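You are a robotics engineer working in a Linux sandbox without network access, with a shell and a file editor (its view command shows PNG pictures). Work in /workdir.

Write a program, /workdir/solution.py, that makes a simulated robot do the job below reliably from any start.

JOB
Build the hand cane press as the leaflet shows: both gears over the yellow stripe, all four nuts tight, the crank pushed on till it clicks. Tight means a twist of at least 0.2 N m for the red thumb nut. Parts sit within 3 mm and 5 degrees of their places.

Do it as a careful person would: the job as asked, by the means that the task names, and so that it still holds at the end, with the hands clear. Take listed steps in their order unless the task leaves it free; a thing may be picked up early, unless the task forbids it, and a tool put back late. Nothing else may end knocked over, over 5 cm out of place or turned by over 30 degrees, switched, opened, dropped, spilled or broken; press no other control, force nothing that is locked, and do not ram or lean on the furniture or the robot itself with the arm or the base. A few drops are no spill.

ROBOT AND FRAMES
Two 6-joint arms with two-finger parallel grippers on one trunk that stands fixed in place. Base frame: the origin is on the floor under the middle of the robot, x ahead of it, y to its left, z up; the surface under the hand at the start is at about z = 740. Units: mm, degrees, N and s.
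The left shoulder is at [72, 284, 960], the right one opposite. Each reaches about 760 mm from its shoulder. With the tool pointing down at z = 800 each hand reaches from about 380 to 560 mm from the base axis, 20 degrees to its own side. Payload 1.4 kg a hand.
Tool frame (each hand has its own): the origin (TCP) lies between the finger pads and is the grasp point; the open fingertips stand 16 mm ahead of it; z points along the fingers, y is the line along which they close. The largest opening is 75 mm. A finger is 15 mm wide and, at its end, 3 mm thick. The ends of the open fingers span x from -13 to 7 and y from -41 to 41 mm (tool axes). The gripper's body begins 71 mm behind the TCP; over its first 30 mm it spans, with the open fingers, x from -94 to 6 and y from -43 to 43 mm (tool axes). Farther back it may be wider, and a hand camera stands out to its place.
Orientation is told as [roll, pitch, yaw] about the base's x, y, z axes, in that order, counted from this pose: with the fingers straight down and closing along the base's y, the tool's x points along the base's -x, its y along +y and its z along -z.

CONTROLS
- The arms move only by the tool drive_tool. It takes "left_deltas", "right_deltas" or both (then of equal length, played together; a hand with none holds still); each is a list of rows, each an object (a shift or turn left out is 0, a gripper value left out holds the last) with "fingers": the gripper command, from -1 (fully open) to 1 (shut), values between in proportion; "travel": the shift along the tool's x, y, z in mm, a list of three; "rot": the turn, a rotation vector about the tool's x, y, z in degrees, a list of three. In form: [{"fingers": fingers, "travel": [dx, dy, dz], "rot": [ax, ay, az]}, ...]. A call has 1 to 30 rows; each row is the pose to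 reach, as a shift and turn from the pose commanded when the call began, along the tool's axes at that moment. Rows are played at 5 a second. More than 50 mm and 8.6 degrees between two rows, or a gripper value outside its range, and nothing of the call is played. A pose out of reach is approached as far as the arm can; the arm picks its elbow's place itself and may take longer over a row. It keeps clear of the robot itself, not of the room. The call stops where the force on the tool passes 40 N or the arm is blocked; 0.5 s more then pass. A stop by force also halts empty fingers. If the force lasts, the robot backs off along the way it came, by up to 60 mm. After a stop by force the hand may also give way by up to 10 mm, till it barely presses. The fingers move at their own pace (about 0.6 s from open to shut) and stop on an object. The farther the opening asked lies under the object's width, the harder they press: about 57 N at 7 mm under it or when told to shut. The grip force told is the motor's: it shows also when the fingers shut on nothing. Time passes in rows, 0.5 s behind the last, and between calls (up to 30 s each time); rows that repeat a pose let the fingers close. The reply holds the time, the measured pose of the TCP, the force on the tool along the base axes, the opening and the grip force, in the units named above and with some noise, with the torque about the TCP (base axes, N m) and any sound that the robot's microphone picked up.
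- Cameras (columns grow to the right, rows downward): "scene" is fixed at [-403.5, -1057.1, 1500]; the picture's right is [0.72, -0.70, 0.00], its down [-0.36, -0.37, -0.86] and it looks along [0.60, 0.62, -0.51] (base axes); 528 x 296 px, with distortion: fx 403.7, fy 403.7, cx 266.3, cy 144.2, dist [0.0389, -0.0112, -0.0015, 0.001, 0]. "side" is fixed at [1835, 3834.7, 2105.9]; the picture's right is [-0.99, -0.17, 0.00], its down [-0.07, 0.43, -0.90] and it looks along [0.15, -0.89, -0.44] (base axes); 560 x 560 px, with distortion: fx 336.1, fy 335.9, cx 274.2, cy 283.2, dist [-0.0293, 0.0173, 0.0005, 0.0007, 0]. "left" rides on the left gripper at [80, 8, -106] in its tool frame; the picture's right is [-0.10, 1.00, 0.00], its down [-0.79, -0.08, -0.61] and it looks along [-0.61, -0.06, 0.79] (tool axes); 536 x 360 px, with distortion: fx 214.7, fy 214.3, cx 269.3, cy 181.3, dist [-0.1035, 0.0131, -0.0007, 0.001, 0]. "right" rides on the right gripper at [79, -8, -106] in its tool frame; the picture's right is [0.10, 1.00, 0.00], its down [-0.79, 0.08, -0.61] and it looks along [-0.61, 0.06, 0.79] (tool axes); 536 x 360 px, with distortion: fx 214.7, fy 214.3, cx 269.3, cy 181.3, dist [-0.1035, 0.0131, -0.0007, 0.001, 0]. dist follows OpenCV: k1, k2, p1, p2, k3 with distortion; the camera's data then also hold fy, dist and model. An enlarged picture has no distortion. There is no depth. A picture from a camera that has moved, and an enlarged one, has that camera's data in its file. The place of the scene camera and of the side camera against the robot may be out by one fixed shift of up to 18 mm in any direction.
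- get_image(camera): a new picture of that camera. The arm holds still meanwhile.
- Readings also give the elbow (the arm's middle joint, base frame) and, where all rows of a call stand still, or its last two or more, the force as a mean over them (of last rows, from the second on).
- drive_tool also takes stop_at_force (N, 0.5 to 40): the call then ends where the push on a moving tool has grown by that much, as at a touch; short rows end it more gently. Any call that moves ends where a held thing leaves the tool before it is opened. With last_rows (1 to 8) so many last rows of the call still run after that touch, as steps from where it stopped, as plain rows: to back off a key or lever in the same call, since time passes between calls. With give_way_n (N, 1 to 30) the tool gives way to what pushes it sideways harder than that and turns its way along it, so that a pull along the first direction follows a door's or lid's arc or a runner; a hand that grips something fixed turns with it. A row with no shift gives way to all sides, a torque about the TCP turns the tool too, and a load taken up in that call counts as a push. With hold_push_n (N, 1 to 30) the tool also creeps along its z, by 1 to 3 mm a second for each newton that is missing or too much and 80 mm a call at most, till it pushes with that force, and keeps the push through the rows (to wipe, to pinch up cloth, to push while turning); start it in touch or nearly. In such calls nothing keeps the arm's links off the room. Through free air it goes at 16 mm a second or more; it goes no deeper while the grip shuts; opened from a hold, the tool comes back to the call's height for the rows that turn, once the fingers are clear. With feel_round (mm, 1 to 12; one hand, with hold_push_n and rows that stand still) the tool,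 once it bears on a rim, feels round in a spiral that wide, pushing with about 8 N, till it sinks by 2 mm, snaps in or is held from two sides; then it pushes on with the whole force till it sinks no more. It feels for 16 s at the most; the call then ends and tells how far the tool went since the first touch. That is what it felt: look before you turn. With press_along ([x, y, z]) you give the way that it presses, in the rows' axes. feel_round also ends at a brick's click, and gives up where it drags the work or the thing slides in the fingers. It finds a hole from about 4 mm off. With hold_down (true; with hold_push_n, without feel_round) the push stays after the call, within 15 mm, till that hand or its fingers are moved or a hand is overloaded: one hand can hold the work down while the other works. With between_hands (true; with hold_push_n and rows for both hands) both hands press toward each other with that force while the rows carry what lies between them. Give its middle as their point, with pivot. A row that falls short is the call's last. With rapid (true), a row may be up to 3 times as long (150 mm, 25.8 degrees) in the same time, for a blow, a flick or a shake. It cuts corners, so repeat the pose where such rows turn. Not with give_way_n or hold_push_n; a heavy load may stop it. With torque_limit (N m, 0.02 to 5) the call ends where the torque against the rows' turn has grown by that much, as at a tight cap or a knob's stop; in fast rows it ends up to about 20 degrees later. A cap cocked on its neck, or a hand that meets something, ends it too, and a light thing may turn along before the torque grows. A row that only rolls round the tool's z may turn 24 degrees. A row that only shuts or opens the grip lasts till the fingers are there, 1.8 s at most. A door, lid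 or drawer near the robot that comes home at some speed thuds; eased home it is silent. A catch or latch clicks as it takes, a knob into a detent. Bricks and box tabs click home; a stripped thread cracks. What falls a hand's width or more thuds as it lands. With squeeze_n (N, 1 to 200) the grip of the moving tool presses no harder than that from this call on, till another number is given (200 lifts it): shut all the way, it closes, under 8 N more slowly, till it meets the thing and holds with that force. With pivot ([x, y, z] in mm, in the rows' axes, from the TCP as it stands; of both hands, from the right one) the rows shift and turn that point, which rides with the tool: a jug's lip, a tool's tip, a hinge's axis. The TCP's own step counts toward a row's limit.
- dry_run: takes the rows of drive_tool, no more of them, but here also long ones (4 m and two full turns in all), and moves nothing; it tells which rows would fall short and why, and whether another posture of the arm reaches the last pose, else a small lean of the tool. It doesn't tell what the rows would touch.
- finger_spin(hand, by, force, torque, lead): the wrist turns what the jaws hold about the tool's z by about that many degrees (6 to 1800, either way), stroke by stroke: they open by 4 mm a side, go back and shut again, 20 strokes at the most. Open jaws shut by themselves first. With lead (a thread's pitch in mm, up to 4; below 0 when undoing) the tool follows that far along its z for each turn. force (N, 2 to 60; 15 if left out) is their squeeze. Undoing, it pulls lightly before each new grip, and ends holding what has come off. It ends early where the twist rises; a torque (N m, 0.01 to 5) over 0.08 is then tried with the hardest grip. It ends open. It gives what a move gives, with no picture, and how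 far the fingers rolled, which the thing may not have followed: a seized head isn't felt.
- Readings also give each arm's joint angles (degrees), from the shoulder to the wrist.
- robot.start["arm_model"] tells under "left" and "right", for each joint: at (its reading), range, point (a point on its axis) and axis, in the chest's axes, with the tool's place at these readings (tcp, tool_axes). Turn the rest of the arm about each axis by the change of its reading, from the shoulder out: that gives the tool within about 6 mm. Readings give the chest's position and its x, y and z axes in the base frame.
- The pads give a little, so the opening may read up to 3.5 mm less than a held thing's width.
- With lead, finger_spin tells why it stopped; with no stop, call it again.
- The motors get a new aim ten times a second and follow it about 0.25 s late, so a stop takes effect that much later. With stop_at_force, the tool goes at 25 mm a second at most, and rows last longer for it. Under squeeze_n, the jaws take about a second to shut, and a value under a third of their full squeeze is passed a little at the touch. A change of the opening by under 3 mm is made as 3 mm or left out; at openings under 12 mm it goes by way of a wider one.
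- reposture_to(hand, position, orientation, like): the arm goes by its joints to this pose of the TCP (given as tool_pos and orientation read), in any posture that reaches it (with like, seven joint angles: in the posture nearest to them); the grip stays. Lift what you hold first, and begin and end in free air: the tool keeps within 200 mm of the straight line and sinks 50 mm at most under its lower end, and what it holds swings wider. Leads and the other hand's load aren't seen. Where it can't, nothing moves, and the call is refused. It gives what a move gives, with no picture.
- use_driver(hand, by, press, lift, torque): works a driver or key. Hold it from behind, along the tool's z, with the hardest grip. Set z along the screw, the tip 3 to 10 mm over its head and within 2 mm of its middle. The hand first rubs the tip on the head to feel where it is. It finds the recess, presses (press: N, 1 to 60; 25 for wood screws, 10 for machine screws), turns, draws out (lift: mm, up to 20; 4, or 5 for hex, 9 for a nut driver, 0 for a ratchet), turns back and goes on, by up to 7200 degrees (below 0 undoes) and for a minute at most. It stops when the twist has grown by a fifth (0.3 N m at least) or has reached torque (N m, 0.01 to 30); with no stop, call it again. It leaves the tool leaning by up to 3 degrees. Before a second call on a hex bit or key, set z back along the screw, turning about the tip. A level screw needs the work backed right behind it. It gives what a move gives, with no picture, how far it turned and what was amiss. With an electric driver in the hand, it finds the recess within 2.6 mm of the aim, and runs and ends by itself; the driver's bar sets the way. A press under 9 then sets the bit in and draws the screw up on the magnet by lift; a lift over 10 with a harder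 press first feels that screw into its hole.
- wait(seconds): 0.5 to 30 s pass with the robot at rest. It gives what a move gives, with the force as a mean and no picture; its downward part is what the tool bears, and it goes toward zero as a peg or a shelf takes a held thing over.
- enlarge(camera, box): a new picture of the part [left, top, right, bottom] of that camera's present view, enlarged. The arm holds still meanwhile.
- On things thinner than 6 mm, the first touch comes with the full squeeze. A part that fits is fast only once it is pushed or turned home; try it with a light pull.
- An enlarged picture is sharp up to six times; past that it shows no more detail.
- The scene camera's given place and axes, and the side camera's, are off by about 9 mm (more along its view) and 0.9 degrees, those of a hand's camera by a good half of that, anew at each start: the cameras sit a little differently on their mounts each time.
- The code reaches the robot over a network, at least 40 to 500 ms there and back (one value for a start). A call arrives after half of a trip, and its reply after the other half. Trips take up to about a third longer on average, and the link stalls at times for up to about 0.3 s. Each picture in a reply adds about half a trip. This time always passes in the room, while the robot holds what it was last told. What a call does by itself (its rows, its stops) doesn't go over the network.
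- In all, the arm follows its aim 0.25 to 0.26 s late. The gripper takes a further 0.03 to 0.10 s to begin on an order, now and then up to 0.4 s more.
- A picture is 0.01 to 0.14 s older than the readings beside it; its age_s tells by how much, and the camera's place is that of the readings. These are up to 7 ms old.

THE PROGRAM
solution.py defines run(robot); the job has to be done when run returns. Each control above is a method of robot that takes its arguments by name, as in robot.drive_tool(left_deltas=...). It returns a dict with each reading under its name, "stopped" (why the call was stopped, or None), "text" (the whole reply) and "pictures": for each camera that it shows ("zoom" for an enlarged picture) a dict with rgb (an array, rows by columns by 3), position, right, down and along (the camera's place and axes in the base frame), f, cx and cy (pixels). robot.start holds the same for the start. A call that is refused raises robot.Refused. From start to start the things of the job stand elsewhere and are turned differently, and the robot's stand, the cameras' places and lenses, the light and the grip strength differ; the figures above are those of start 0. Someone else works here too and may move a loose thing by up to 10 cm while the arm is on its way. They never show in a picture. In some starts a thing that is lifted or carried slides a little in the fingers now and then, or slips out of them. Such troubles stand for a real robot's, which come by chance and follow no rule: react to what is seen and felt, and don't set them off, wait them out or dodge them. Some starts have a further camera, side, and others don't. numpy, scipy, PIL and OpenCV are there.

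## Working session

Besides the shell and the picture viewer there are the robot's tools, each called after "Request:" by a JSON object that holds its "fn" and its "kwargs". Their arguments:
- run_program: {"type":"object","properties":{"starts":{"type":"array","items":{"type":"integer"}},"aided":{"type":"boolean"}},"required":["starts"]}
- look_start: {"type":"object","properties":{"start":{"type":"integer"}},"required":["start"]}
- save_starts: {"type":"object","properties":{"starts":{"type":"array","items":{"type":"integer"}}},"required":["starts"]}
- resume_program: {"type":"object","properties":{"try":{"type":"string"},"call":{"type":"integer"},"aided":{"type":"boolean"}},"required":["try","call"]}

Start 0 reads:
time: 0.0
left_tool_pos: [271.2, -22.5, 992.4]
left_orientation: [-0.7, 0.2, -0.2]
left_contact_force: [0.3, 0.6, -0.8]
left_ft_torque: [-0.04, -0.01, -0.02]
left_opening: 74.9
left_finger_force: 0.0
left_joint angles: [51.5, 32.6, 0.0, 59.7, 87.3, 89.4, 51.2]
left_elbow: [161.1, 173.0, 1182.2]
right_tool_pos: [291.1, -364.2, 1015.9]
right_orientation: [0.3, -0.4, 0.6]
right_contact_force: [-0.1, 1.1, 0.3]
right_ft_torque: [0.02, -0.03, 0.02]
right_opening: 74.9
right_finger_force: 0.0
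right_joint angles: [-13.3, 2.4, 0.0, 93.9, 83.4, 89.6, -13.9]
right_elbow: [90.1, -306.9, 1224.1]
chest position: [0.1, 0.0, 960.1]
chest axes: [[1.0, 0.0, 0.0], [0.0, 1.0, 0.0], [0.0, 0.0, 1.0]]
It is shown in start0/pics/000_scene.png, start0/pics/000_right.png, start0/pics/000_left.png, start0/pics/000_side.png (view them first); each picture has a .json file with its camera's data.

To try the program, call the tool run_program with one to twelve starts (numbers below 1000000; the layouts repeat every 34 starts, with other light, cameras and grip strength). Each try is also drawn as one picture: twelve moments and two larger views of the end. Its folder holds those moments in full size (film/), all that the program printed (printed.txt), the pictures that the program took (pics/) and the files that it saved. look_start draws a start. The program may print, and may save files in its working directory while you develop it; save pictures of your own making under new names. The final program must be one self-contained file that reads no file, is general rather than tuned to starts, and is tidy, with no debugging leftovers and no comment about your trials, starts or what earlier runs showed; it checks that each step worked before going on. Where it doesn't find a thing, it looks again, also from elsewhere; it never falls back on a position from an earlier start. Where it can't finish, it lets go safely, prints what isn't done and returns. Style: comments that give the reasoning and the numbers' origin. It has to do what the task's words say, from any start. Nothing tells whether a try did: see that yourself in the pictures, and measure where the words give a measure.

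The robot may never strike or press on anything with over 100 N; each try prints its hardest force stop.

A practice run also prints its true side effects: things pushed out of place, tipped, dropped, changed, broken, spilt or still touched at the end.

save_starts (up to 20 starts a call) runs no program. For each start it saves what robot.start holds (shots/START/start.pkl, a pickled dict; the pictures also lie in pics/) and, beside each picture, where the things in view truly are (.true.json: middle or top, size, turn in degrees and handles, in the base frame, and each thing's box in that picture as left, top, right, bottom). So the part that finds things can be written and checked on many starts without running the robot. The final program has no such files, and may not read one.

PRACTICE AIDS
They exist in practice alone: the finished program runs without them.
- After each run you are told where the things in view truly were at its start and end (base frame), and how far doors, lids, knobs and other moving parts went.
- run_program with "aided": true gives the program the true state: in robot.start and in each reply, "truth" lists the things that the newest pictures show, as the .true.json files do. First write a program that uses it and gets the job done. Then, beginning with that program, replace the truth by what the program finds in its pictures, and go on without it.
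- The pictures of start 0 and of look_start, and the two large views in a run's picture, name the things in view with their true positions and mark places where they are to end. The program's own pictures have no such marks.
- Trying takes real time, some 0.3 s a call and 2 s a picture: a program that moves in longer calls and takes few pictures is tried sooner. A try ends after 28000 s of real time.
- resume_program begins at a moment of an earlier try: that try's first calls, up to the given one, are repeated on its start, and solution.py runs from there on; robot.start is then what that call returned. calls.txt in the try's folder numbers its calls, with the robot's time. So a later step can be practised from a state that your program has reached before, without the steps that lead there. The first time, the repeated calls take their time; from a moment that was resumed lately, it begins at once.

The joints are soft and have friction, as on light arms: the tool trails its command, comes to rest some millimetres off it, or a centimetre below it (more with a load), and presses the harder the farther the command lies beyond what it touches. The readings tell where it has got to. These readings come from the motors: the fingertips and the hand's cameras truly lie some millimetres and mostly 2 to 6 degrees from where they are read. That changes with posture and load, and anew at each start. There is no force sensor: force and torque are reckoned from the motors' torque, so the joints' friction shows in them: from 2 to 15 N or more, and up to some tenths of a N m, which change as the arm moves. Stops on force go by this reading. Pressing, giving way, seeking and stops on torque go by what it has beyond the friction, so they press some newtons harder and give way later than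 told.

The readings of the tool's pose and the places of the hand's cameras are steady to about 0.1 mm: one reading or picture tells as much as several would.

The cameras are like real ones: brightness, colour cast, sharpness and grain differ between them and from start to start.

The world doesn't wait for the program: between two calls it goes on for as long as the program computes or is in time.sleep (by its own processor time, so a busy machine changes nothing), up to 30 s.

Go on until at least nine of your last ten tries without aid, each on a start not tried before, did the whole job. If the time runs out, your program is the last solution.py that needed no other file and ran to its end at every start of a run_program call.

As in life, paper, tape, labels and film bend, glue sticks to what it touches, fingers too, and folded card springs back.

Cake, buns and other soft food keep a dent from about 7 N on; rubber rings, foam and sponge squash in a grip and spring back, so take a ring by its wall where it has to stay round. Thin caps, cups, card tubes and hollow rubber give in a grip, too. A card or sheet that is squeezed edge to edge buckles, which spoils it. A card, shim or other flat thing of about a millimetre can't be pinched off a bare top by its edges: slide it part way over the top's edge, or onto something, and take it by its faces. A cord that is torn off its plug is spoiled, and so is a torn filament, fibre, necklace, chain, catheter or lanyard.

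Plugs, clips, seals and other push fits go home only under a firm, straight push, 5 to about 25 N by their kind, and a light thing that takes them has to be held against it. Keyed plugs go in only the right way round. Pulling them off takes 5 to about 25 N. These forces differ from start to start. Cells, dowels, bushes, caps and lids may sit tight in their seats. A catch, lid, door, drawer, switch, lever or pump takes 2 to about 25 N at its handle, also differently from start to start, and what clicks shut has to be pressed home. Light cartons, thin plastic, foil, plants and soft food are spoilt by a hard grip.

```bash
cd /workdir; ls -laR . | head -60; for f in start0/pics/*.json; do echo $f; cat $f; echo; done; nproc; free -g; python3 -c "import cv2, scipy, numpy; print(cv2.__version__, scipy.__version__, numpy.__version__)"; python3 --version
```

```text
.:
total 16
drwxr-xr-x  4 agent agent 4096 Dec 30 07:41 .
drwxr-xr-x 22 root  root  4096 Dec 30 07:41 ..
drwxr-xr-x  2 agent agent 4096 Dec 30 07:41 pics
drwxr-xr-x  3 agent agent 4096 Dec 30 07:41 start0

./pics:
total 8
drwxr-xr-x 2 agent agent 4096 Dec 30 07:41 .
drwxr-xr-x 4 agent agent 4096 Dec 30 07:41 ..

./start0:
total 12
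drwxr-xr-x 3 agent agent 4096 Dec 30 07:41 .
drwxr-xr-x 4 agent agent 4096 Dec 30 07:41 ..
drwxr-xr-x 2 agent agent 4096 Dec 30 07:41 pics

./start0/pics:
total 1364
drwxr-xr-x 2 agent agent   4096 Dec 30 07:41 .
drwxr-xr-x 3 agent agent   4096 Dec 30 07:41 ..
-rw-r--r-- 1 agent agent    276 Jan  1  1970 000_left.json
-rw-r--r-- 1 agent agent 320182 Jan  1  1970 000_left.png
-rw-r--r-- 1 agent agent    272 Jan  1  1970 000_right.json
-rw-r--r-- 1 agent agent 304050 Jan  1  1970 000_right.png
-rw-r--r-- 1 agent agent    276 Jan  1  1970 000_scene.json
-rw-r--r-- 1 agent agent 253178 Jan  1  1970 000_scene.png
-rw-r--r-- 1 agent agent    277 Jan  1  1970 000_side.json
-rw-r--r-- 1 agent agent 485831 Jan  1  1970 000_side.png
start0/pics/000_left.json
{"position": [191.5, -14.0, 1098.5], "right": [0.1006, 0.9949, -0.0128], "down": [0.7877, -0.0718, 0.6119], "along": [0.6078, -0.0716, -0.7909], "f": 214.7, "cx": 269.3, "cy": 181.3, "fy": 214.3, "dist": [-0.1035, 0.0131, -0.0007, 0.001, 0], "model": "radial", "age_s": 0.039}
start0/pics/000_right.json
{"position": [211.9, -373.9, 1120.2], "right": [-0.1086, 0.9941, 0.0035], "down": [0.7818, 0.0832, 0.618], "along": [0.614, 0.0698, -0.7862], "f": 214.7, "cx": 269.3, "cy": 181.3, "fy": 214.3, "dist": [-0.1035, 0.0131, -0.0007, 0.001, 0], "model": "radial", "age_s": 0.05}
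start0/pics/000_scene.json
{"position": [-403.5, -1057.1, 1500.0], "right": [0.7164, -0.6976, 0.0], "down": [-0.3576, -0.3672, -0.8586], "along": [0.599, 0.6152, -0.5126], "f": 403.7, "cx": 266.3, "cy": 144.2, "fy": 403.7, "dist": [0.0389, -0.0112, -0.0015, 0.001, 0], "model": "radial", "age_s": 0.037}
start0/pics/000_side.json
{"position": [1835.0, 3834.7, 2105.9], "right": [-0.9856, -0.1691, 0.0], "down": [-0.0737, 0.4294, -0.9001], "along": [0.1522, -0.8871, -0.4357], "f": 336.1, "cx": 274.2, "cy": 283.2, "fy": 335.9, "dist": [-0.0293, 0.0173, 0.0005, 0.0007, 0], "model": "radial", "age_s": 0.034}
2
               total        used        free      shared  buff/cache   available
Mem:               3           0           3           0           0           3
Swap:              0           0           0
4.12.0 1.16.1 2.3.5
Python 3.13.15
```

View /workdir/start0/pics/000_scene.png

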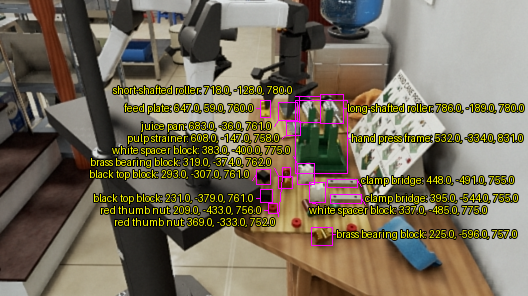

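View /workdir/start0/pics/000_right.png

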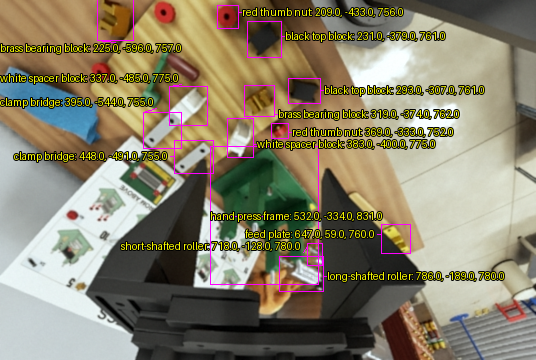

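View /workdir/start0/pics/000_left.png

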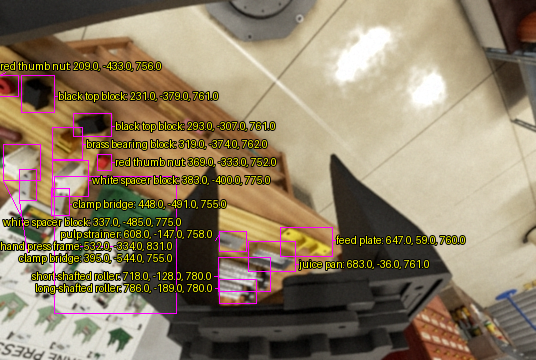

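View /workdir/start0/pics/000_side.png

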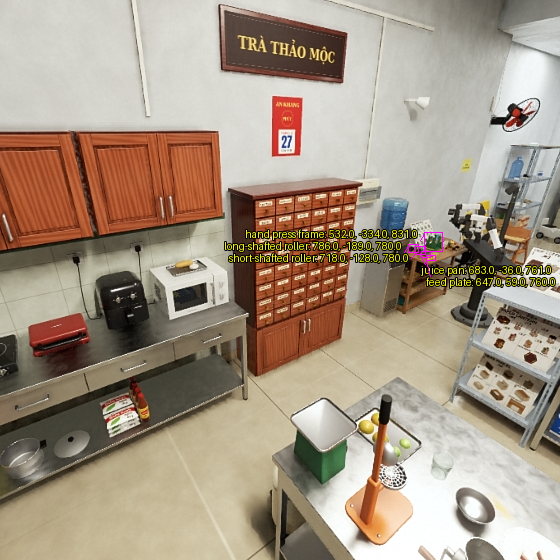

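Request:
{"fn": "save_starts", "kwargs": {"starts": [0,1,2,3,4,5,6,7,8,9,10,11,12,13,14,15,16,17,18,19]}}

```text
shots/0: start.pkl, pics/000_scene.true.json, pics/000_right.true.json, pics/000_left.true.json, pics/000_side.true.json
shots/1: start.pkl, pics/000_scene.true.json, pics/000_right.true.json, pics/000_left.true.json, pics/000_side.true.json
shots/2: start.pkl, pics/000_scene.true.json, pics/000_right.true.json, pics/000_left.true.json, pics/000_side.true.json
shots/3: start.pkl, pics/000_scene.true.json, pics/000_right.true.json, pics/000_left.true.json, pics/000_side.true.json
shots/4: start.pkl, pics/000_scene.true.json, pics/000_right.true.json, pics/000_left.true.json, pics/000_side.true.json
shots/5: start.pkl, pics/000_scene.true.json, pics/000_right.true.json, pics/000_left.true.json, pics/000_side.true.json
shots/6: start.pkl, pics/000_scene.true.json, pics/000_right.true.json, pics/000_left.true.json, pics/000_side.true.json
shots/7: start.pkl, pics/000_scene.true.json, pics/000_right.true.json, pics/000_left.true.json, pics/000_side.true.json
shots/8: start.pkl, pics/000_scene.true.json, pics/000_right.true.json, pics/000_left.true.json, pics/000_side.true.json
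shots/9: start.pkl, pics/000_scene.true.json, pics/000_right.true.json, pics/000_left.true.json, pics/000_side.true.json
shots/10: start.pkl, pics/000_scene.true.json, pics/000_right.true.json, pics/000_left.true.json, pics/000_side.true.json
shots/11: start.pkl, pics/000_scene.true.json, pics/000_right.true.json, pics/000_left.true.json, pics/000_side.true.json
shots/12: start.pkl, pics/000_scene.true.json, pics/000_right.true.json, pics/000_left.true.json, pics/000_side.true.json
shots/13: start.pkl, pics/000_scene.true.json, pics/000_right.true.json, pics/000_left.true.json, pics/000_side.true.json
shots/14: start.pkl, pics/000_scene.true.json, pics/000_right.true.json, pics/000_left.true.json, pics/000_side.true.json
shots/15: start.pkl, pics/000_scene.true.json, pics/000_right.true.json, pics/000_left.true.json, pics/000_side.true.json
shots/16: start.pkl, pics/000_scene.true.json, pics/000_right.true.json, pics/000_left.true.json, pics/000_side.true.json
shots/17: start.pkl, pics/000_scene.true.json, pics/000_right.true.json, pics/000_left.true.json, pics/000_side.true.json
shots/18: start.pkl, pics/000_scene.true.json, pics/000_right.true.json, pics/000_left.true.json, pics/000_side.true.json
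shots/19: start.pkl, pics/000_scene.true.json, pics/000_right.true.json, pics/000_left.true.json, pics/000_side.true.json
```

Request:
{"fn": "look_start", "kwargs": {"start": 1}}

```text
time: 0.0
left_tool_pos: [267.6, 455.6, 1025.9]
left_orientation: [0.8, -0.1, 0.4]
left_contact_force: [1.4, -0.1, 0.3]
left_ft_torque: [-0.02, 0.01, 0.0]
left_opening: 74.9
left_finger_force: 0.0
left_joint angles: [-31.5, 5.5, 0.0, 88.4, 85.6, 90.6, -31.1]
left_elbow: [98.9, 323.8, 1223.2]
right_tool_pos: [256.1, -469.4, 988.2]
right_orientation: [-0.8, 0.6, -0.4]
right_contact_force: [1.7, -0.3, 0.0]
right_ft_torque: [0.03, -0.02, 0.01]
right_opening: 74.9
right_finger_force: 0.1
right_joint angles: [-34.6, 4.8, 0.0, 97.9, 77.4, 91.0, -34.3]
right_elbow: [94.0, -324.0, 1223.1]
chest position: [0.0, 0.0, 959.9]
chest axes: [[1.0, -0.0004, 0.0], [0.0004, 1.0, 0.0], [0.0, 0.0, 1.0]]
pictures: runs/002_start1/pics/000_scene.png, runs/002_start1/pics/000_right.png, runs/002_start1/pics/000_left.png, runs/002_start1/pics/000_side.png
```

```bash
cd /workdir; ls -R shots/0 runs; for c in scene right left; do echo $c; cat shots/0/pics/000_$c.true.json; echo; done; python3 -c "
import pickle
d=pickle.load(open('shots/0/start.pkl','rb'))
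for k,v in d.items():
    if k=='pictures':
        for c,p in v.items(): print(c,{a:(b if a!='rgb' else b.shape) for a,b in p.items()})
    else: print(k,repr(v))
"
```

```text
runs:
002_start1

runs/002_start1:
pics

runs/002_start1/pics:
000_left.json
000_left.png
000_right.json
000_right.png
000_scene.json
000_scene.png
000_side.json
000_side.png

shots/0:
pics
start.pkl

shots/0/pics:
000_left.json
000_left.png
000_left.true.json
000_right.json
000_right.png
000_right.true.json
000_scene.json
000_scene.png
000_scene.true.json
000_side.json
000_side.png
000_side.true.json
scene
{"time_s": 0.0, "things": [{"name": "short-shafted roller", "centre": [718.0, -128.0, 780.0], "size": [53.0, 53.0, 172.0], "yaw": -168.0, "tilt": 90, "foot_top_z": [753.0, 806.0], "box": [299, 96, 320, 122]}, {"name": "hand press frame", "centre": [532.0, -334.0, 831.0], "size": [200.0, 160.0, 182.0], "yaw": -135.0, "tilt": 0, "foot_top_z": [740.0, 922.0], "box": [295, 100, 347, 173]}, {"name": "long-shafted roller", "centre": [786.0, -189.0, 780.0], "size": [53.0, 53.0, 197.0], "yaw": -170.0, "tilt": 90, "foot_top_z": [753.0, 806.0], "box": [320, 94, 343, 123]}, {"name": "juice pan", "centre": [683.0, -36.0, 761.0], "size": [108.0, 58.0, 26.0], "yaw": -124.0, "tilt": 0, "foot_top_z": [748.0, 774.0], "box": [278, 102, 297, 120]}, {"name": "pulp strainer", "centre": [608.0, -147.0, 758.0], "size": [98.0, 48.0, 21.0], "yaw": -124.0, "tilt": 0, "foot_top_z": [748.0, 769.0], "box": [286, 121, 300, 135]}, {"name": "feed plate", "centre": [647.0, 59.0, 760.0], "size": [148.0, 31.0, 24.0], "yaw": 49.0, "tilt": 0, "foot_top_z": [748.0, 772.0], "box": [260, 100, 270, 117]}, {"name": "brass bearing block", "centre": [319.0, -374.0, 762.0], "size": [25.0, 40.0, 28.0], "yaw": 40.0, "tilt": 0, "foot_top_z":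 [748.0, 776.0], "box": [278, 176, 292, 188]}, {"name": "white spacer block", "centre": [383.0, -400.0, 775.0], "size": [25.0, 40.0, 54.0], "yaw": 70.0, "tilt": 0, "foot_top_z": [748.0, 802.0], "box": [297, 163, 314, 184]}, {"name": "black top block", "centre": [293.0, -307.0, 761.0], "size": [25.0, 40.0, 26.0], "yaw": 178.0, "tilt": 0, "foot_top_z": [748.0, 774.0], "box": [256, 169, 270, 184]}, {"name": "clamp bridge", "centre": [448.0, -491.0, 755.0], "size": [22.0, 88.0, 14.0], "yaw": -135.0, "tilt": 0, "foot_top_z": [748.0, 762.0], "box": [327, 179, 357, 187]}, {"name": "brass bearing block", "centre": [225.0, -596.0, 757.0], "size": [25.0, 40.0, 28.0], "yaw": -109.0, "tilt": 20, "foot_top_z": [740.0, 775.0], "box": [311, 227, 332, 245]}, {"name": "white spacer block", "centre": [337.0, -485.0, 775.0], "size": [25.0, 40.0, 54.0], "yaw": -135.0, "tilt": 0, "foot_top_z": [748.0, 802.0], "box": [309, 182, 325, 202]}, {"name": "black top block", "centre": [231.0, -379.0, 761.0], "size": [25.0, 40.0, 26.0], "yaw": -135.0, "tilt": 0, "foot_top_z": [748.0, 774.0], "box": [260, 189, 272, 202]}, {"name": "clamp bridge", "centre": [395.0, -544.0, 755.0], "size": [22.0, 88.0, 14.0], "yaw": -135.0, "tilt": 0, "foot_top_z": [748.0, 762.0], "box": [330, 194, 361, 203]}, {"name": "red thumb nut", "centre": [369.0, -333.0, 752.0], "size": [25.0, 25.0, 16.0], "yaw": 134.0, "tilt": 90, "foot_top_z": [735.0, 770.0], "box": [282, 167, 290, 177]}, {"name": "red thumb nut", "centre": [209.0, -433.0, 756.0], "size": [25.0, 25.0, 16.0], "yaw": -171.0, "tilt": 0, "foot_top_z": [748.0, 764.0], "box": [268, 203, 277, 213]}]}
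right
{"time_s": 0.0, "things": [{"name": "short-shafted roller", "centre": [718.0, -128.0, 780.0], "size": [53.0, 53.0, 172.0], "yaw": -168.0, "tilt": 90, "foot_top_z": [753.0, 806.0], "box": [307, 243, 322, 265]}, {"name": "hand press frame", "centre": [532.0, -334.0, 831.0], "size": [200.0, 160.0, 182.0], "yaw": -135.0, "tilt": 0, "foot_top_z": [740.0, 922.0], "box": [210, 146, 318, 284]}, {"name": "long-shafted roller", "centre": [786.0, -189.0, 780.0], "size": [53.0, 53.0, 197.0], "yaw": -170.0, "tilt": 90, "foot_top_z": [753.0, 806.0], "box": [279, 256, 323, 291]}, {"name": "juice pan", "centre": [683.0, -36.0, 761.0], "size": [108.0, 58.0, 26.0], "yaw": -124.0, "tilt": 0, "foot_top_z": [748.0, 774.0]}, {"name": "pulp strainer", "centre": [608.0, -147.0, 758.0], "size": [98.0, 48.0, 21.0], "yaw": -124.0, "tilt": 0, "foot_top_z": [748.0, 769.0]}, {"name": "feed plate", "centre": [647.0, 59.0, 760.0], "size": [148.0, 31.0, 24.0], "yaw": 49.0, "tilt": 0, "foot_top_z": [748.0, 772.0], "box": [381, 224, 410, 253]}, {"name": "brass bearing block", "centre": [319.0, -374.0, 762.0], "size": [25.0, 40.0, 28.0], "yaw": 40.0, "tilt": 0, "foot_top_z": [748.0, 776.0], "box": [244, 85, 274, 116]}, {"name": "white spacer block", "centre": [383.0, -400.0, 775.0], "size": [25.0, 40.0, 54.0], "yaw": 70.0, "tilt": 0, "foot_top_z": [748.0, 802.0], "box": [227, 118, 253, 157]}, {"name": "black top block", "centre": [293.0, -307.0, 761.0], "size": [25.0, 40.0, 26.0], "yaw": 178.0, "tilt": 0, "foot_top_z": [748.0, 774.0], "box": [288, 78, 320, 103]}, {"name": "clamp bridge", "centre": [448.0, -491.0, 755.0], "size": [22.0, 88.0, 14.0], "yaw": -135.0, "tilt": 0, "foot_top_z": [748.0, 762.0], "box": [174, 140, 213, 173]}, {"name": "brass bearing block", "centre": [225.0, -596.0, 757.0], "size":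 [25.0, 40.0, 28.0], "yaw": -109.0, "tilt": 20, "foot_top_z": [740.0, 775.0], "box": [97, -5, 133, 40]}, {"name": "white spacer block", "centre": [337.0, -485.0, 775.0], "size": [25.0, 40.0, 54.0], "yaw": -135.0, "tilt": 0, "foot_top_z": [748.0, 802.0], "box": [169, 86, 207, 125]}, {"name": "black top block", "centre": [231.0, -379.0, 761.0], "size": [25.0, 40.0, 26.0], "yaw": -135.0, "tilt": 0, "foot_top_z": [748.0, 774.0], "box": [247, 21, 281, 57]}, {"name": "clamp bridge", "centre": [395.0, -544.0, 755.0], "size": [22.0, 88.0, 14.0], "yaw": -135.0, "tilt": 0, "foot_top_z": [748.0, 762.0], "box": [143, 112, 181, 148]}, {"name": "red thumb nut", "centre": [369.0, -333.0, 752.0], "size": [25.0, 25.0, 16.0], "yaw": 134.0, "tilt": 90, "foot_top_z": [735.0, 770.0], "box": [271, 123, 288, 138]}, {"name": "red thumb nut", "centre": [209.0, -433.0, 756.0], "size": [25.0, 25.0, 16.0], "yaw": -171.0, "tilt": 0, "foot_top_z": [748.0, 764.0], "box": [217, 5, 238, 28]}]}
left
{"time_s": 0.0, "things": [{"name": "short-shafted roller", "centre": [718.0, -128.0, 780.0], "size": [53.0, 53.0, 172.0], "yaw": -168.0, "tilt": 90, "foot_top_z": [753.0, 806.0], "box": [218, 257, 270, 291]}, {"name": "hand press frame", "centre": [532.0, -334.0, 831.0], "size": [200.0, 160.0, 182.0], "yaw": -135.0, "tilt": 0, "foot_top_z": [740.0, 922.0], "box": [54, 176, 176, 313]}, {"name": "long-shafted roller", "centre": [786.0, -189.0, 780.0], "size": [53.0, 53.0, 197.0], "yaw": -170.0, "tilt": 90, "foot_top_z": [753.0, 806.0], "box": [219, 279, 256, 303]}, {"name": "juice pan", "centre": [683.0, -36.0, 761.0], "size": [108.0, 58.0, 26.0], "yaw": -124.0, "tilt": 0, "foot_top_z": [748.0, 774.0], "box": [248, 241, 295, 271]}, {"name": "pulp strainer", "centre": [608.0, -147.0, 758.0], "size": [98.0, 48.0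, 21.0], "yaw": -124.0, "tilt": 0, "foot_top_z": [748.0, 769.0], "box": [219, 231, 246, 251]}, {"name": "feed plate", "centre": [647.0, 59.0, 760.0], "size": [148.0, 31.0, 24.0], "yaw": 49.0, "tilt": 0, "foot_top_z": [748.0, 772.0], "box": [280, 227, 332, 256]}, {"name": "brass bearing block", "centre": [319.0, -374.0, 762.0], "size": [25.0, 40.0, 28.0], "yaw": 40.0, "tilt": 0, "foot_top_z": [748.0, 776.0], "box": [52, 127, 82, 159]}, {"name": "white spacer block", "centre": [383.0, -400.0, 775.0], "size": [25.0, 40.0, 54.0], "yaw": 70.0, "tilt": 0, "foot_top_z": [748.0, 802.0], "box": [52, 160, 88, 196]}, {"name": "black top block", "centre": [293.0, -307.0, 761.0], "size": [25.0, 40.0, 26.0], "yaw": 178.0, "tilt": 0, "foot_top_z": [748.0, 774.0], "box": [73, 113, 111, 136]}, {"name": "clamp bridge", "centre": [448.0, -491.0, 755.0], "size": [22.0, 88.0, 14.0], "yaw": -135.0, "tilt": 0, "foot_top_z": [748.0, 762.0], "box": [51, 188, 69, 215]}, {"name": "brass bearing block", "centre": [225.0, -596.0, 757.0], "size": [25.0, 40.0, 28.0], "yaw": -109.0, "tilt": 20, "foot_top_z": [740.0, 775.0]}, {"name": "white spacer block", "centre": [337.0, -485.0, 775.0], "size": [25.0, 40.0, 54.0], "yaw": -135.0, "tilt": 0, "foot_top_z": [748.0, 802.0], "box": [3, 144, 40, 180]}, {"name": "black top block", "centre": [231.0, -379.0, 761.0], "size": [25.0, 40.0, 26.0], "yaw": -135.0, "tilt": 0, "foot_top_z": [748.0, 774.0], "box": [21, 75, 54, 112]}, {"name": "clamp bridge", "centre": [395.0, -544.0, 755.0], "size": [22.0, 88.0, 14.0], "yaw": -135.0, "tilt": 0, "foot_top_z": [748.0, 762.0], "box": [19, 169, 36, 200]}, {"name": "red thumb nut", "centre": [369.0, -333.0, 752.0], "size": [25.0, 25.0, 16.0], "yaw": 134.0, "tilt": 90, "foot_top_z": [735.0, 770.0], "box": [97, 154, 111, 170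]}, {"name": "red thumb nut", "centre": [209.0, -433.0, 756.0], "size": [25.0, 25.0, 16.0], "yaw": -171.0, "tilt": 0, "foot_top_z": [748.0, 764.0], "box": [-8, 75, 18, 96]}]}
stopped None
text 'time: 0.0\nleft_tool_pos: [271.2, -22.5, 992.4]\nleft_orientation: [-0.7, 0.2, -0.2]\nleft_contact_force: [0.3, 0.6, -0.8]\nleft_ft_torque: [-0.04, -0.01, -0.02]\nleft_opening: 74.9\nleft_finger_force: 0.0\nleft_joint angles: [51.5, 32.6, 0.0, 59.7, 87.3, 89.4, 51.2]\nleft_elbow: [161.1, 173.0, 1182.2]\nright_tool_pos: [291.1, -364.2, 1015.9]\nright_orientation: [0.3, -0.4, 0.6]\nright_contact_force: [-0.1, 1.1, 0.3]\nright_ft_torque: [0.02, -0.03, 0.02]\nright_opening: 74.9\nright_finger_force: 0.0\nright_joint angles: [-13.3, 2.4, 0.0, 93.9, 83.4, 89.6, -13.9]\nright_elbow: [90.1, -306.9, 1224.1]\nchest position: [0.1, 0.0, 960.1]\nchest axes: [[1.0, 0.0, 0.0], [0.0, 1.0, 0.0], [0.0, 0.0, 1.0]]'
time 0.0
left_tool_pos [271.2, -22.5, 992.4]
left_orientation [-0.7, 0.2, -0.2]
left_contact_force [0.3, 0.6, -0.8]
left_ft_torque [-0.04, -0.01, -0.02]
left_opening 74.9
left_finger_force 0.0
left_joint angles [51.5, 32.6, 0.0, 59.7, 87.3, 89.4, 51.2]
left_elbow [161.1, 173.0, 1182.2]
right_tool_pos [291.1, -364.2, 1015.9]
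right_orientation [0.3, -0.4, 0.6]
right_contact_force [-0.1, 1.1, 0.3]
right_ft_torque [0.02, -0.03, 0.02]
right_opening 74.9
right_finger_force 0.0
right_joint angles [-13.3, 2.4, 0.0, 93.9, 83.4, 89.6, -13.9]
right_elbow [90.1, -306.9, 1224.1]
chest position [0.1, 0.0, 960.1]
chest axes [[1.0, 0.0, 0.0], [0.0, 1.0, 0.0], [0.0, 0.0, 1.0]]
scene {'position': array([ -403.5, -1057.1,  1500. ]), 'right': array([ 0.7164, -0.6976,  0.    ]), 'down': array([-0.3576, -0.3672, -0.8586]), 'along': array([ 0.599 ,  0.6152, -0.5126]), 'f': 403.7, 'cx': 266.3, 'cy': 144.2, 'fy': 403.7, 'dist': array([ 0.0389, -0.0112, -0.0015,  0.001 ,  0.    ]), 'model': 'radial', 'age_s': 0.037, 'rgb': (296, 528, 3)}
right {'position': array([ 211.9, -373.9, 1120.2]), 'right': array([-0.1086,  0.9941,  0.0035]), 'down': array([0.7818, 0.0832, 0.618 ]), 'along': array([ 0.614 ,  0.0698, -0.7862]), 'f': 214.7, 'cx': 269.3, 'cy': 181.3, 'fy': 214.3, 'dist': array([-0.1035,  0.0131, -0.0007,  0.001 ,  0.    ]), 'model': 'radial', 'age_s': 0.05, 'rgb': (360, 536, 3)}
left {'position': array([ 191.5,  -14. , 1098.5]), 'right': array([ 0.1006,  0.9949, -0.0128]), 'down': array([ 0.7877, -0.0718,  0.6119]), 'along': array([ 0.6078, -0.0716, -0.7909]), 'f': 214.7, 'cx': 269.3, 'cy': 181.3, 'fy': 214.3, 'dist': array([-0.1035,  0.0131, -0.0007,  0.001 ,  0.    ]), 'model': 'radial', 'age_s': 0.039, 'rgb': (360, 536, 3)}
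side {'position': array([1835. , 3834.7, 2105.9]), 'right': array([-0.9856, -0.1691,  0.    ]), 'down': array([-0.0737,  0.4294, -0.9001]), 'along': array([ 0.1522, -0.8871, -0.4357]), 'f': 336.1, 'cx': 274.2, 'cy': 283.2, 'fy': 335.9, 'dist': array([-0.0293,  0.0173,  0.0005,  0.0007,  0.    ]), 'model': 'radial', 'age_s': 0.034, 'rgb': (560, 560, 3)}
arm_model {'left': {'at': [51.46, 32.61, 0.0, 59.7, 87.25, 89.45, 51.23], 'range': [[-148.0, 173.0], [-88.0, 118.0], [0.0, 0.0], [2.0, 175.0], [-88.0, 88.0], [2.0, 178.0], [-118.0, 118.0]], 'point': [[60.0, 300.0, -40.9], [72.4, 284.3, 0.0], [72.4, 284.3, 0.0], [161.1, 173.1, 222.4], [315.1, -20.3, 272.5], [340.1, -51.6, 198.8], [315.4, -21.2, 163.2]], 'axis': [[0.0, 0.0, -1.0], [0.7822, 0.6231, 0.0], [0.0, 0.0, 0.0], [0.7822, 0.6231, 0.0], [0.7822, 0.6231, 0.0], [0.6231, -0.7821, 0.0076], [0.0028, 0.012, 0.9999]], 'slides': [False, False, False, False, False, False, False], 'tcp': [271.0, -22.5, 32.3], 'tool_axes': [[-1.0, 0.004, 0.0027], [0.004, 0.9999, -0.012], [-0.0028, -0.012, -0.9999]]}, 'right': {'at': [-13.28, 2.39, 0.0, 93.89, 83.44, 89.64, -13.87], 'range': [[-148.0, 173.0], [-88.0, 118.0], [0.0, 0.0], [2.0, 175.0], [-88.0, 88.0], [2.0, 178.0], [-118.0, 118.0]], 'point': [[60.0, -300.0, -40.9], [79.5, -304.6, 0.0], [79.5, -304.6, 0.0], [90.2, -307.1, 263.8], [333.6, -364.6, 296.6], [372.4, -373.7, 222.8], [334.2, -364.5, 187.3]], 'axis': [[0.0, 0.0, 1.0], [0.2298, 0.9732, 0.0], [0.0, 0.0, 0.0], [0.2298, 0.9732, 0.0], [0.2298, 0.9732, 0.0], [-0.9732, 0.2298, -0.0049], [0.0062, 0.005, -1.0]], 'slides': [False, False, False, False, False, False, False], 'tcp': [291.0, -364.3, 56.0], 'tool_axes': [[-0.9999, -0.0103, -0.0062], [-0.0103, 0.9999, 0.0049], [0.0062, 0.005, -1.0]]}}
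```

View /workdir/runs/002_start1/pics/000_scene.png

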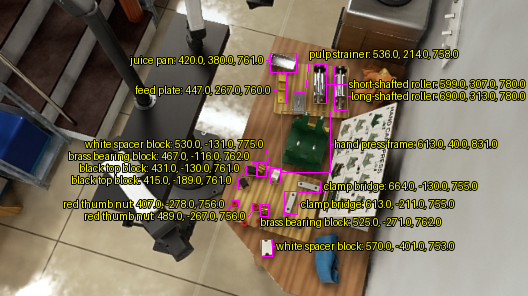

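```bash
cd /workdir; mkdir -p tools view; cat > tools/truth.py <<'E'
import json,glob,sys,pickle
for s in range(34):
    things={}
    import os
    if not os.path.exists(f'shots/{s}'): continue
    for f in glob.glob(f'shots/{s}/pics/*.true.json'):
        for t in json.load(open(f))['things']:
            things[(t['name'],tuple(t['centre']))]=t
    d=pickle.load(open(f'shots/{s}/start.pkl','rb'))
    print('== start',s,list(d['pictures']),d['left_tool_pos'],d['right_tool_pos'],d['chest position'], d['pictures']['scene']['position'],d['pictures']['scene']['rgb'].shape,d['pictures']['scene']['f'])
    for k,t in sorted(things.items()):
        print('   ',t['name'],t['centre'],t['size'],t['yaw'],t['tilt'],t['foot_top_z'],{a:b for a,b in t.items() if a not in('name','centre','size','yaw','tilt','foot_top_z','box')} or '')
E
python3 tools/truth.py | head -150
python3 - <<'E'
import pickle,cv2,numpy as np
ims=[]
for s in range(20):
    d=pickle.load(open(f'/workdir/shots/{s}/start.pkl','rb'))
    im=cv2.resize(d['pictures']['scene']['rgb'],(528,296)).copy()
    cv2.putText(im,str(s),(5,20),0,0.7,(255,255,0),2)
    ims.append(im[:,:,::-1])
for k in range(2):
    rows=[np.hstack((ims[k*10:k*10+10]+[ims[0]*0]*2)[i*3:i*3+3]) for i in range(4)]
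    cv2.imwrite(f'/workdir/view/m{k}.png',np.vstack(rows))
E
```

```text
== start 0 ['scene', 'right', 'left', 'side'] [271.2, -22.5, 992.4] [291.1, -364.2, 1015.9] [0.1, 0.0, 960.1] [ -403.5 -1057.1  1500. ] (296, 528, 3) 403.7
    black top block [231.0, -379.0, 761.0] [25.0, 40.0, 26.0] -135.0 0 [748.0, 774.0] 
    black top block [293.0, -307.0, 761.0] [25.0, 40.0, 26.0] 178.0 0 [748.0, 774.0] 
    brass bearing block [225.0, -596.0, 757.0] [25.0, 40.0, 28.0] -109.0 20 [740.0, 775.0] 
    brass bearing block [319.0, -374.0, 762.0] [25.0, 40.0, 28.0] 40.0 0 [748.0, 776.0] 
    clamp bridge [395.0, -544.0, 755.0] [22.0, 88.0, 14.0] -135.0 0 [748.0, 762.0] 
    clamp bridge [448.0, -491.0, 755.0] [22.0, 88.0, 14.0] -135.0 0 [748.0, 762.0] 
    feed plate [647.0, 59.0, 760.0] [148.0, 31.0, 24.0] 49.0 0 [748.0, 772.0] 
    hand press frame [532.0, -334.0, 831.0] [200.0, 160.0, 182.0] -135.0 0 [740.0, 922.0] 
    juice pan [683.0, -36.0, 761.0] [108.0, 58.0, 26.0] -124.0 0 [748.0, 774.0] 
    long-shafted roller [786.0, -189.0, 780.0] [53.0, 53.0, 197.0] -170.0 90 [753.0, 806.0] 
    pulp strainer [608.0, -147.0, 758.0] [98.0, 48.0, 21.0] -124.0 0 [748.0, 769.0] 
    red thumb nut [209.0, -433.0, 756.0] [25.0, 25.0, 16.0] -171.0 0 [748.0, 764.0] 
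    red thumb nut [369.0, -333.0, 752.0] [25.0, 25.0, 16.0] 134.0 90 [735.0, 770.0] 
    short-shafted roller [718.0, -128.0, 780.0] [53.0, 53.0, 172.0] -168.0 90 [753.0, 806.0] 
    white spacer block [337.0, -485.0, 775.0] [25.0, 40.0, 54.0] -135.0 0 [748.0, 802.0] 
    white spacer block [383.0, -400.0, 775.0] [25.0, 40.0, 54.0] 70.0 0 [748.0, 802.0] 
== start 1 ['scene', 'right', 'left', 'side'] [267.6, 455.6, 1025.9] [256.1, -469.4, 988.2] [0.0, 0.0, 959.9] [ 607.  -567.9 2294.5] (296, 528, 3) 403.7
    black top block [415.0, -189.0, 761.0] [25.0, 40.0, 26.0] 50.0 0 [748.0, 774.0] 
    black top block [431.0, -130.0, 761.0] [25.0, 40.0, 26.0] -90.0 0 [748.0, 774.0] 
    brass bearing block [467.0, -116.0, 762.0] [25.0, 40.0, 28.0] 163.0 0 [748.0, 776.0] 
    brass bearing block [525.0, -271.0, 762.0] [25.0, 40.0, 28.0] 9.0 0 [748.0, 776.0] 
    clamp bridge [613.0, -211.0, 755.0] [22.0, 88.0, 14.0] -4.0 0 [748.0, 762.0] 
    clamp bridge [664.0, -130.0, 755.0] [22.0, 88.0, 14.0] -90.0 0 [748.0, 762.0] 
    feed plate [447.0, 267.0, 760.0] [148.0, 31.0, 24.0] -78.0 0 [748.0, 772.0] 
    hand press frame [613.0, 40.0, 831.0] [200.0, 160.0, 182.0] -90.0 0 [740.0, 922.0] 
    juice pan [420.0, 380.0, 761.0] [108.0, 58.0, 26.0] 0.0 0 [748.0, 774.0] 
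    long-shafted roller [690.0, 313.0, 780.0] [53.0, 53.0, 197.0] -113.0 90 [753.0, 806.0] 
    pulp strainer [536.0, 214.0, 758.0] [98.0, 48.0, 21.0] -78.0 0 [748.0, 769.0] 
    red thumb nut [407.0, -278.0, 756.0] [25.0, 25.0, 16.0] -156.0 0 [748.0, 764.0] 
    red thumb nut [489.0, -267.0, 756.0] [25.0, 25.0, 16.0] -90.0 0 [748.0, 764.0] 
    short-shafted roller [599.0, 307.0, 780.0] [53.0, 53.0, 172.0] -110.0 90 [753.0, 806.0] 
    white spacer block [530.0, -131.0, 775.0] [25.0, 40.0, 54.0] -8.0 0 [748.0, 802.0] 
    white spacer block [570.0, -401.0, 753.0] [25.0, 40.0, 54.0] 157.0 90 [740.0, 765.0] 
== start 2 ['scene', 'right', 'left', 'side'] [331.8, 212.1, 989.7] [273.5, -450.0, 988.0] [0.1, 0.1, 959.9] [-1564.8  4014.6  1745.1] (296, 528, 3) 319.8
    black top block [412.0, -72.0, 761.0] [25.0, 40.0, 26.0] 46.0 0 [748.0, 774.0] 
    black top block [431.0, -155.0, 761.0] [25.0, 40.0, 26.0] -90.0 0 [748.0, 774.0] 
    brass bearing block [506.0, -155.0, 762.0] [25.0, 40.0, 28.0] -90.0 0 [748.0, 776.0] 
    brass bearing block [509.0, -67.0, 762.0] [25.0, 40.0, 28.0] -2.0 0 [748.0, 776.0] 
    clamp bridge [664.0, -155.0, 755.0] [22.0, 88.0, 14.0] -90.0 0 [748.0, 762.0] 
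    clamp bridge [664.0, -80.0, 755.0] [22.0, 88.0, 14.0] -90.0 0 [748.0, 762.0] 
    feed plate [447.0, 317.0, 760.0] [148.0, 31.0, 24.0] -78.0 0 [748.0, 772.0] 
    hand press frame [613.0, 90.0, 831.0] [200.0, 160.0, 182.0] -90.0 0 [740.0, 922.0] 
    juice pan [428.0, 442.0, 761.0] [108.0, 58.0, 26.0] 150.0 8 [740.0, 782.0] 
    long-shafted roller [690.0, 363.0, 780.0] [53.0, 53.0, 197.0] -117.0 90 [753.0, 806.0] 
    pulp strainer [536.0, 264.0, 758.0] [98.0, 48.0, 21.0] -78.0 0 [748.0, 769.0] 
    red thumb nut [431.0, -217.0, 756.0] [25.0, 25.0, 16.0] -90.0 0 [748.0, 764.0] 
    red thumb nut [438.0, -298.0, 751.0] [25.0, 25.0, 16.0] 145.0 42 [734.0, 769.0] 
    short-shafted roller [599.0, 357.0, 780.0] [53.0, 53.0, 172.0] -115.0 90 [753.0, 806.0] 
    white spacer block [555.0, -246.0, 775.0] [25.0, 40.0, 54.0] 122.0 0 [748.0, 802.0] 
    white spacer block [581.0, -80.0, 775.0] [25.0, 40.0, 54.0] -90.0 0 [748.0, 802.0] 
== start 3 ['scene', 'right', 'left', 'side'] [334.3, 207.5, 990.4] [292.0, -418.8, 985.7] [-0.0, 0.0, 959.9] [-1151.   -552.5  1870.1] (296, 528, 3) 368.3
    black top block [426.0, -45.0, 761.0] [25.0, 40.0, 26.0] 168.0 0 [748.0, 774.0] 
    black top block [439.0, -199.0, 761.0] [25.0, 40.0, 26.0] 84.0 0 [748.0, 774.0] 
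    brass bearing block [475.0, -5.0, 762.0] [25.0, 40.0, 28.0] -157.0 0 [748.0, 776.0] 
    brass bearing block [528.0, -122.0, 762.0] [25.0, 40.0, 28.0] -144.0 0 [748.0, 776.0] 
    clamp bridge [632.0, -116.0, 755.0] [22.0, 88.0, 14.0] 103.0 0 [748.0, 762.0] 
    clamp bridge [664.0, -30.0, 755.0] [22.0, 88.0, 14.0] -90.0 0 [748.0, 762.0] 
    feed plate [397.0, 396.0, 757.0] [148.0, 31.0, 24.0] -70.0 12 [740.0, 774.0] 
    hand press frame [598.0, 139.0, 831.0] [200.0, 160.0, 182.0] -89.0 0 [740.0, 922.0] 
    juice pan [508.0, 445.0, 761.0] [108.0, 58.0, 26.0] -78.0 0 [748.0, 774.0] 
    long-shafted roller [690.0, 414.0, 780.0] [53.0, 53.0, 197.0] -127.0 90 [753.0, 806.0] 
    pulp strainer [536.0, 314.0, 758.0] [98.0, 48.0, 21.0] -78.0 0 [748.0, 769.0] 
    red thumb nut [465.0, -248.0, 752.0] [25.0, 25.0, 16.0] 2.0 45 [737.0, 766.0] 
    red thumb nut [524.0, -19.0, 756.0] [25.0, 25.0, 16.0] 58.0 0 [748.0, 764.0] 
    short-shafted roller [599.0, 407.0, 780.0] [53.0, 53.0, 172.0] -124.0 90 [753.0, 806.0] 
    white spacer block [518.0, -177.0, 775.0] [25.0, 40.0, 54.0] 87.0 0 [748.0, 802.0] 
    white spacer block [663.0, -237.0, 775.0] [25.0, 40.0, 54.0] -83.0 0 [748.0, 802.0] 
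== start 4 ['scene', 'right', 'left', 'side'] [300.0, 145.0, 990.3] [253.9, -470.5, 986.6] [-0.1, 0.1, 960.0] [-1189.   4142.8  2043.9] (296, 528, 3) 302.9
    black top block [431.0, -130.0, 761.0] [25.0, 40.0, 26.0] -90.0 0 [748.0, 774.0] 
    black top block [478.0, -258.0, 761.0] [25.0, 40.0, 26.0] -170.0 0 [748.0, 774.0] 
    brass bearing block [468.0, -75.0, 758.0] [25.0, 40.0, 28.0] -108.0 26 [740.0, 776.0] 
    brass bearing block [506.0, -205.0, 762.0] [25.0, 40.0, 28.0] -90.0 0 [748.0, 776.0] 
    clamp bridge [623.0, -202.0, 755.0] [22.0, 88.0, 14.0] -154.0 0 [748.0, 762.0] 
    clamp bridge [664.0, -130.0, 755.0] [22.0, 88.0, 14.0] -90.0 0 [748.0, 762.0] 
    feed plate [447.0, 267.0, 760.0] [148.0, 31.0, 24.0] -78.0 0 [748.0, 772.0] 
    hand press frame [613.0, 40.0, 831.0] [200.0, 160.0, 182.0] -90.0 0 [740.0, 922.0] 
    juice pan [508.0, 345.0, 761.0] [108.0, 58.0, 26.0] -78.0 0 [748.0, 774.0] 
    long-shafted roller [690.0, 313.0, 780.0] [53.0, 53.0, 197.0] -121.0 90 [753.0, 806.0] 
    pulp strainer [536.0, 214.0, 758.0] [98.0, 48.0, 21.0] -78.0 0 [748.0, 769.0] 
    red thumb nut [397.0, -312.0, 756.0] [25.0, 25.0, 16.0] -112.0 0 [748.0, 764.0] 
    red thumb nut [409.0, -257.0, 756.0] [25.0, 25.0, 16.0] -35.0 0 [748.0, 764.0] 
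    short-shafted roller [599.0, 307.0, 780.0] [53.0, 53.0, 172.0] -118.0 90 [753.0, 806.0] 
    white spacer block [476.0, -138.0, 775.0] [25.0, 40.0, 54.0] -124.0 0 [748.0, 802.0] 
    white spacer block [548.0, -235.0, 775.0] [25.0, 40.0, 54.0] 66.0 0 [748.0, 802.0] 
== start 5 ['scene', 'right', 'left', 'side'] [267.3, 454.7, 1014.4] [258.3, -472.1, 993.2] [0.0, 0.1, 960.0] [-1013.5  -670.3  1879.4] (296, 528, 3) 390.8
    black top block [470.0, -78.0, 758.0] [25.0, 40.0, 26.0] 150.0 16 [740.0, 776.0] 
    black top block [473.0, -241.0, 761.0] [25.0, 40.0, 26.0] 21.0 0 [748.0, 774.0] 
    brass bearing block [399.0, -268.0, 762.0] [25.0, 40.0, 28.0] -94.0 0 [748.0, 776.0] 
    brass bearing block [534.0, -231.0, 762.0] [25.0, 40.0, 28.0] 68.0 0 [748.0, 776.0] 
    clamp bridge [643.0, -247.0, 755.0] [22.0, 88.0, 14.0] 85.0 0 [748.0, 762.0] 
    clamp bridge [664.0, -130.0, 755.0] [22.0, 88.0, 14.0] -90.0 0 [748.0, 762.0] 
    feed plate [393.0, 283.0, 757.0] [148.0, 31.0, 24.0] 88.0 9 [740.0, 774.0] 
    hand press frame [606.0, 38.0, 831.0] [200.0, 160.0, 182.0] -91.0 0 [740.0, 922.0] 
    juice pan [508.0, 345.0, 761.0] [108.0, 58.0, 26.0] -78.0 0 [748.0, 774.0] 
    long-shafted roller [690.0, 313.0, 780.0] [53.0, 53.0, 197.0] -125.0 90 [753.0, 806.0] 
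    pulp strainer [536.0, 214.0, 758.0] [98.0, 48.0, 21.0] -78.0 0 [748.0, 769.0] 
    red thumb nut [405.0, -161.0, 756.0] [25.0, 25.0, 16.0] 85.0 0 [748.0, 764.0] 
    red thumb nut [706.0, -355.0, 752.0] [25.0, 25.0, 16.0] 12.0 90 [735.0, 770.0] 
    short-shafted roller [599.0, 307.0, 780.0] [53.0, 53.0, 172.0] -122.0 90 [753.0, 806.0] 
    white spacer block [510.0, -156.0, 775.0] [25.0, 40.0, 54.0] 64.0 0 [748.0, 802.0] 
    white spacer block [549.0, -102.0, 775.0] [25.0, 40.0, 54.0] -118.0 0 [748.0, 802.0] 
== start 6 ['scene', 'right', 'left', 'side'] [295.5, 157.9, 991.5] [271.7, -449.9, 986.2] [0.1, 0.1, 960.0] [4.040e+01 1.200e+00 1.467e+03] (296, 528, 3) 189.4
    black top block [414.0, -89.0, 761.0] [25.0, 40.0, 26.0] 29.0 0 [748.0, 774.0] 
    black top block [431.0, -155.0, 761.0] [25.0, 40.0, 26.0] -90.0 0 [748.0, 774.0] 
    brass bearing block [474.0, -91.0, 762.0] [25.0, 40.0, 28.0] -67.0 0 [748.0, 776.0] 
    brass bearing block [534.0, -226.0, 762.0] [25.0, 40.0, 28.0] 54.0 0 [748.0, 776.0] 
    clamp bridge [664.0, -155.0, 755.0] [22.0, 88.0, 14.0] -90.0 0 [748.0, 762.0] 
    clamp bridge [664.0, -80.0, 755.0] [22.0, 88.0, 14.0] -90.0 0 [748.0, 762.0] 
    feed plate [447.0, 316.0, 760.0] [148.0, 31.0, 24.0] -78.0 0 [748.0, 772.0] 
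    hand press frame [612.0, 88.0, 831.0] [200.0, 160.0, 182.0] -90.0 0 [740.0, 922.0] 
    juice pan [428.0, 419.0, 761.0] [108.0, 58.0, 26.0] 17.0 0 [748.0, 774.0] 
    long-shafted roller [690.0, 363.0, 780.0] [53.0, 53.0, 197.0] -158.0 90 [753.0, 806.0] 
    pulp strainer [536.0, 264.0, 758.0] [98.0, 48.0, 21.0] -78.0 0 [748.0, 769.0] 
    red thumb nut [413.0, -254.0, 756.0] [25.0, 25.0, 16.0] 167.0 0 [748.0, 764.0] 
    red thumb nut [435.0, -206.0, 756.0] [25.0, 25.0, 16.0] -139.0 0 [748.0, 764.0] 
    short-shafted roller [599.0, 357.0, 780.0] [53.0, 53.0, 172.0] -69.0 90 [753.0, 806.0] 
    white spacer block [510.0, -147.0, 775.0] [25.0, 40.0, 54.0] 149.0 0 [748.0, 802.0] 
    white spacer block [532.0, -75.0, 775.0] [25.0, 40.0, 54.0] -18.0 0 [748.0, 802.0] 
== start 7 ['scene', 'right', 'left', 'side'] [320.0, 95.7, 990.8] [259.6, -463.5, 987.9] [-0.0, 0.1, 960.0] [-1821.3  4240.2  1974.7] (296, 528, 3) 354.7
    black top block [366.0, -107.0, 761.0] [25.0, 40.0, 26.0] 10.0 0 [748.0, 774.0] 
    black top block [379.0, -200.0, 761.0] [25.0, 40.0, 26.0] 108.0 0 [748.0, 774.0] 
    brass bearing block [456.0, -205.0, 762.0] [25.0, 40.0, 28.0] -90.0 0 [748.0, 776.0] 
    brass bearing block [456.0, -130.0, 762.0] [25.0, 40.0, 28.0] -90.0 0 [748.0, 776.0] 
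    clamp bridge [614.0, -205.0, 755.0] [22.0, 88.0, 14.0] -90.0 0 [748.0, 762.0] 
    clamp bridge [614.0, -130.0, 755.0] [22.0, 88.0, 14.0] -90.0 0 [748.0, 762.0] 
    feed plate [335.0, 289.0, 752.0] [148.0, 31.0, 24.0] 92.0 0 [740.0, 764.0] 
    hand press frame [551.0, 29.0, 831.0] [200.0, 160.0, 182.0] -89.0 0 [740.0, 922.0] 
    juice pan [431.0, 426.0, 761.0] [108.0, 58.0, 26.0] 139.0 0 [748.0, 774.0] 
    long-shafted roller [643.0, 306.0, 780.0] [53.0, 53.0, 197.0] -40.0 90 [753.0, 806.0] 
    pulp strainer [472.0, 241.0, 758.0] [98.0, 48.0, 21.0] -90.0 0 [748.0, 769.0] 
    red thumb nut [381.0, -267.0, 756.0] [25.0, 25.0, 16.0] -90.0 0 [748.0, 764.0] 
    red thumb nut [411.0, -257.0, 756.0] [25.0, 25.0, 16.0] -57.0 0 [748.0, 764.0] 
    short-shafted roller [553.0, 319.0, 780.0] [53.0, 53.0, 172.0] -49.0 90 [753.0, 806.0] 
    white spacer block [502.0, -180.0, 775.0] [25.0, 40.0, 54.0] -30.0 0 [748.0, 802.0] 
    white spacer block [531.0, -130.0, 775.0] [25.0, 40.0, 54.0] -90.0 0 [748.0, 802.0] 
== start 8 ['scene', 'right', 'left', 'side'] [297.0, 149.9, 1025.9] [259.1, -469.3, 988.5] [0.1, 0.1, 960.0] [-1212.4  3721.7  1903.9] (296, 528, 3) 263.3
    black top block [406.0, -140.0, 761.0] [25.0, 40.0, 26.0] 43.0 0 [748.0, 774.0] 
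    black top block [454.0, -185.0, 761.0] [25.0, 40.0, 26.0] -153.0 0 [748.0, 774.0] 
    brass bearing block [467.0, -121.0, 762.0] [25.0, 40.0, 28.0] 25.0 0 [748.0, 776.0] 
    brass bearing block [512.0, -225.0, 762.0] [25.0, 40.0, 28.0] -168.0 0 [748.0, 776.0] 
    clamp bridge [625.0, -127.0, 755.0] [22.0, 88.0, 14.0] 22.0 0 [748.0, 762.0] 
    clamp bridge [664.0, -205.0, 755.0] [22.0, 88.0, 14.0] -90.0 0 [748.0, 762.0] 
    feed plate [405.0, 278.0, 757.0] [148.0, 31.0, 24.0] -77.0 19 [740.0, 774.0] 
    hand press frame [613.0, 40.0, 831.0] [200.0, 160.0, 182.0] -90.0 0 [740.0, 922.0] 
    juice pan [478.0, 376.0, 761.0] [108.0, 58.0, 26.0] 86.0 0 [748.0, 774.0] 
    long-shafted roller [690.0, 313.0, 780.0] [53.0, 53.0, 197.0] -122.0 90 [753.0, 806.0] 
    pulp strainer [536.0, 214.0, 758.0] [98.0, 48.0, 21.0] -78.0 0 [748.0, 769.0] 
    red thumb nut [408.0, -247.0, 756.0] [25.0, 25.0, 16.0] -44.0 0 [748.0, 764.0] 
    red thumb nut [463.0, -338.0, 756.0] [25.0, 25.0, 16.0] -179.0 0 [748.0, 764.0] Traceback (most recent call last):
  File "/workdir/tools/truth.py", line 10, in <module>
    print('== start',s,list(d['pictures']),d['left_tool_pos'],d['right_tool_pos'],d['chest position'], d['pictures']['scene']['position'],d['pictures']['scene']['rgb'].shape,d['pictures']['scene']['f'])
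    ~~~~~^^^^^^^^^^^^^^^^^^^^^^^^^^^^^^^^^^^^^^^^^^^^^^^^^^^^^^^^^^^^^^^^^^^^^^^^^^^^^^^^^^^^^^^^^^^^^^^^^^^^^^^^^^^^^^^^^^^^^^^^^^^^^^^^^^^^^^^^^^^^^^^^^^^^^^^^^^^^^^^^^^^^^^^^^^^^^^^^^^^^^^^^^^^^^^^^^
BrokenPipeError: [Errno 32] Broken pipe
```

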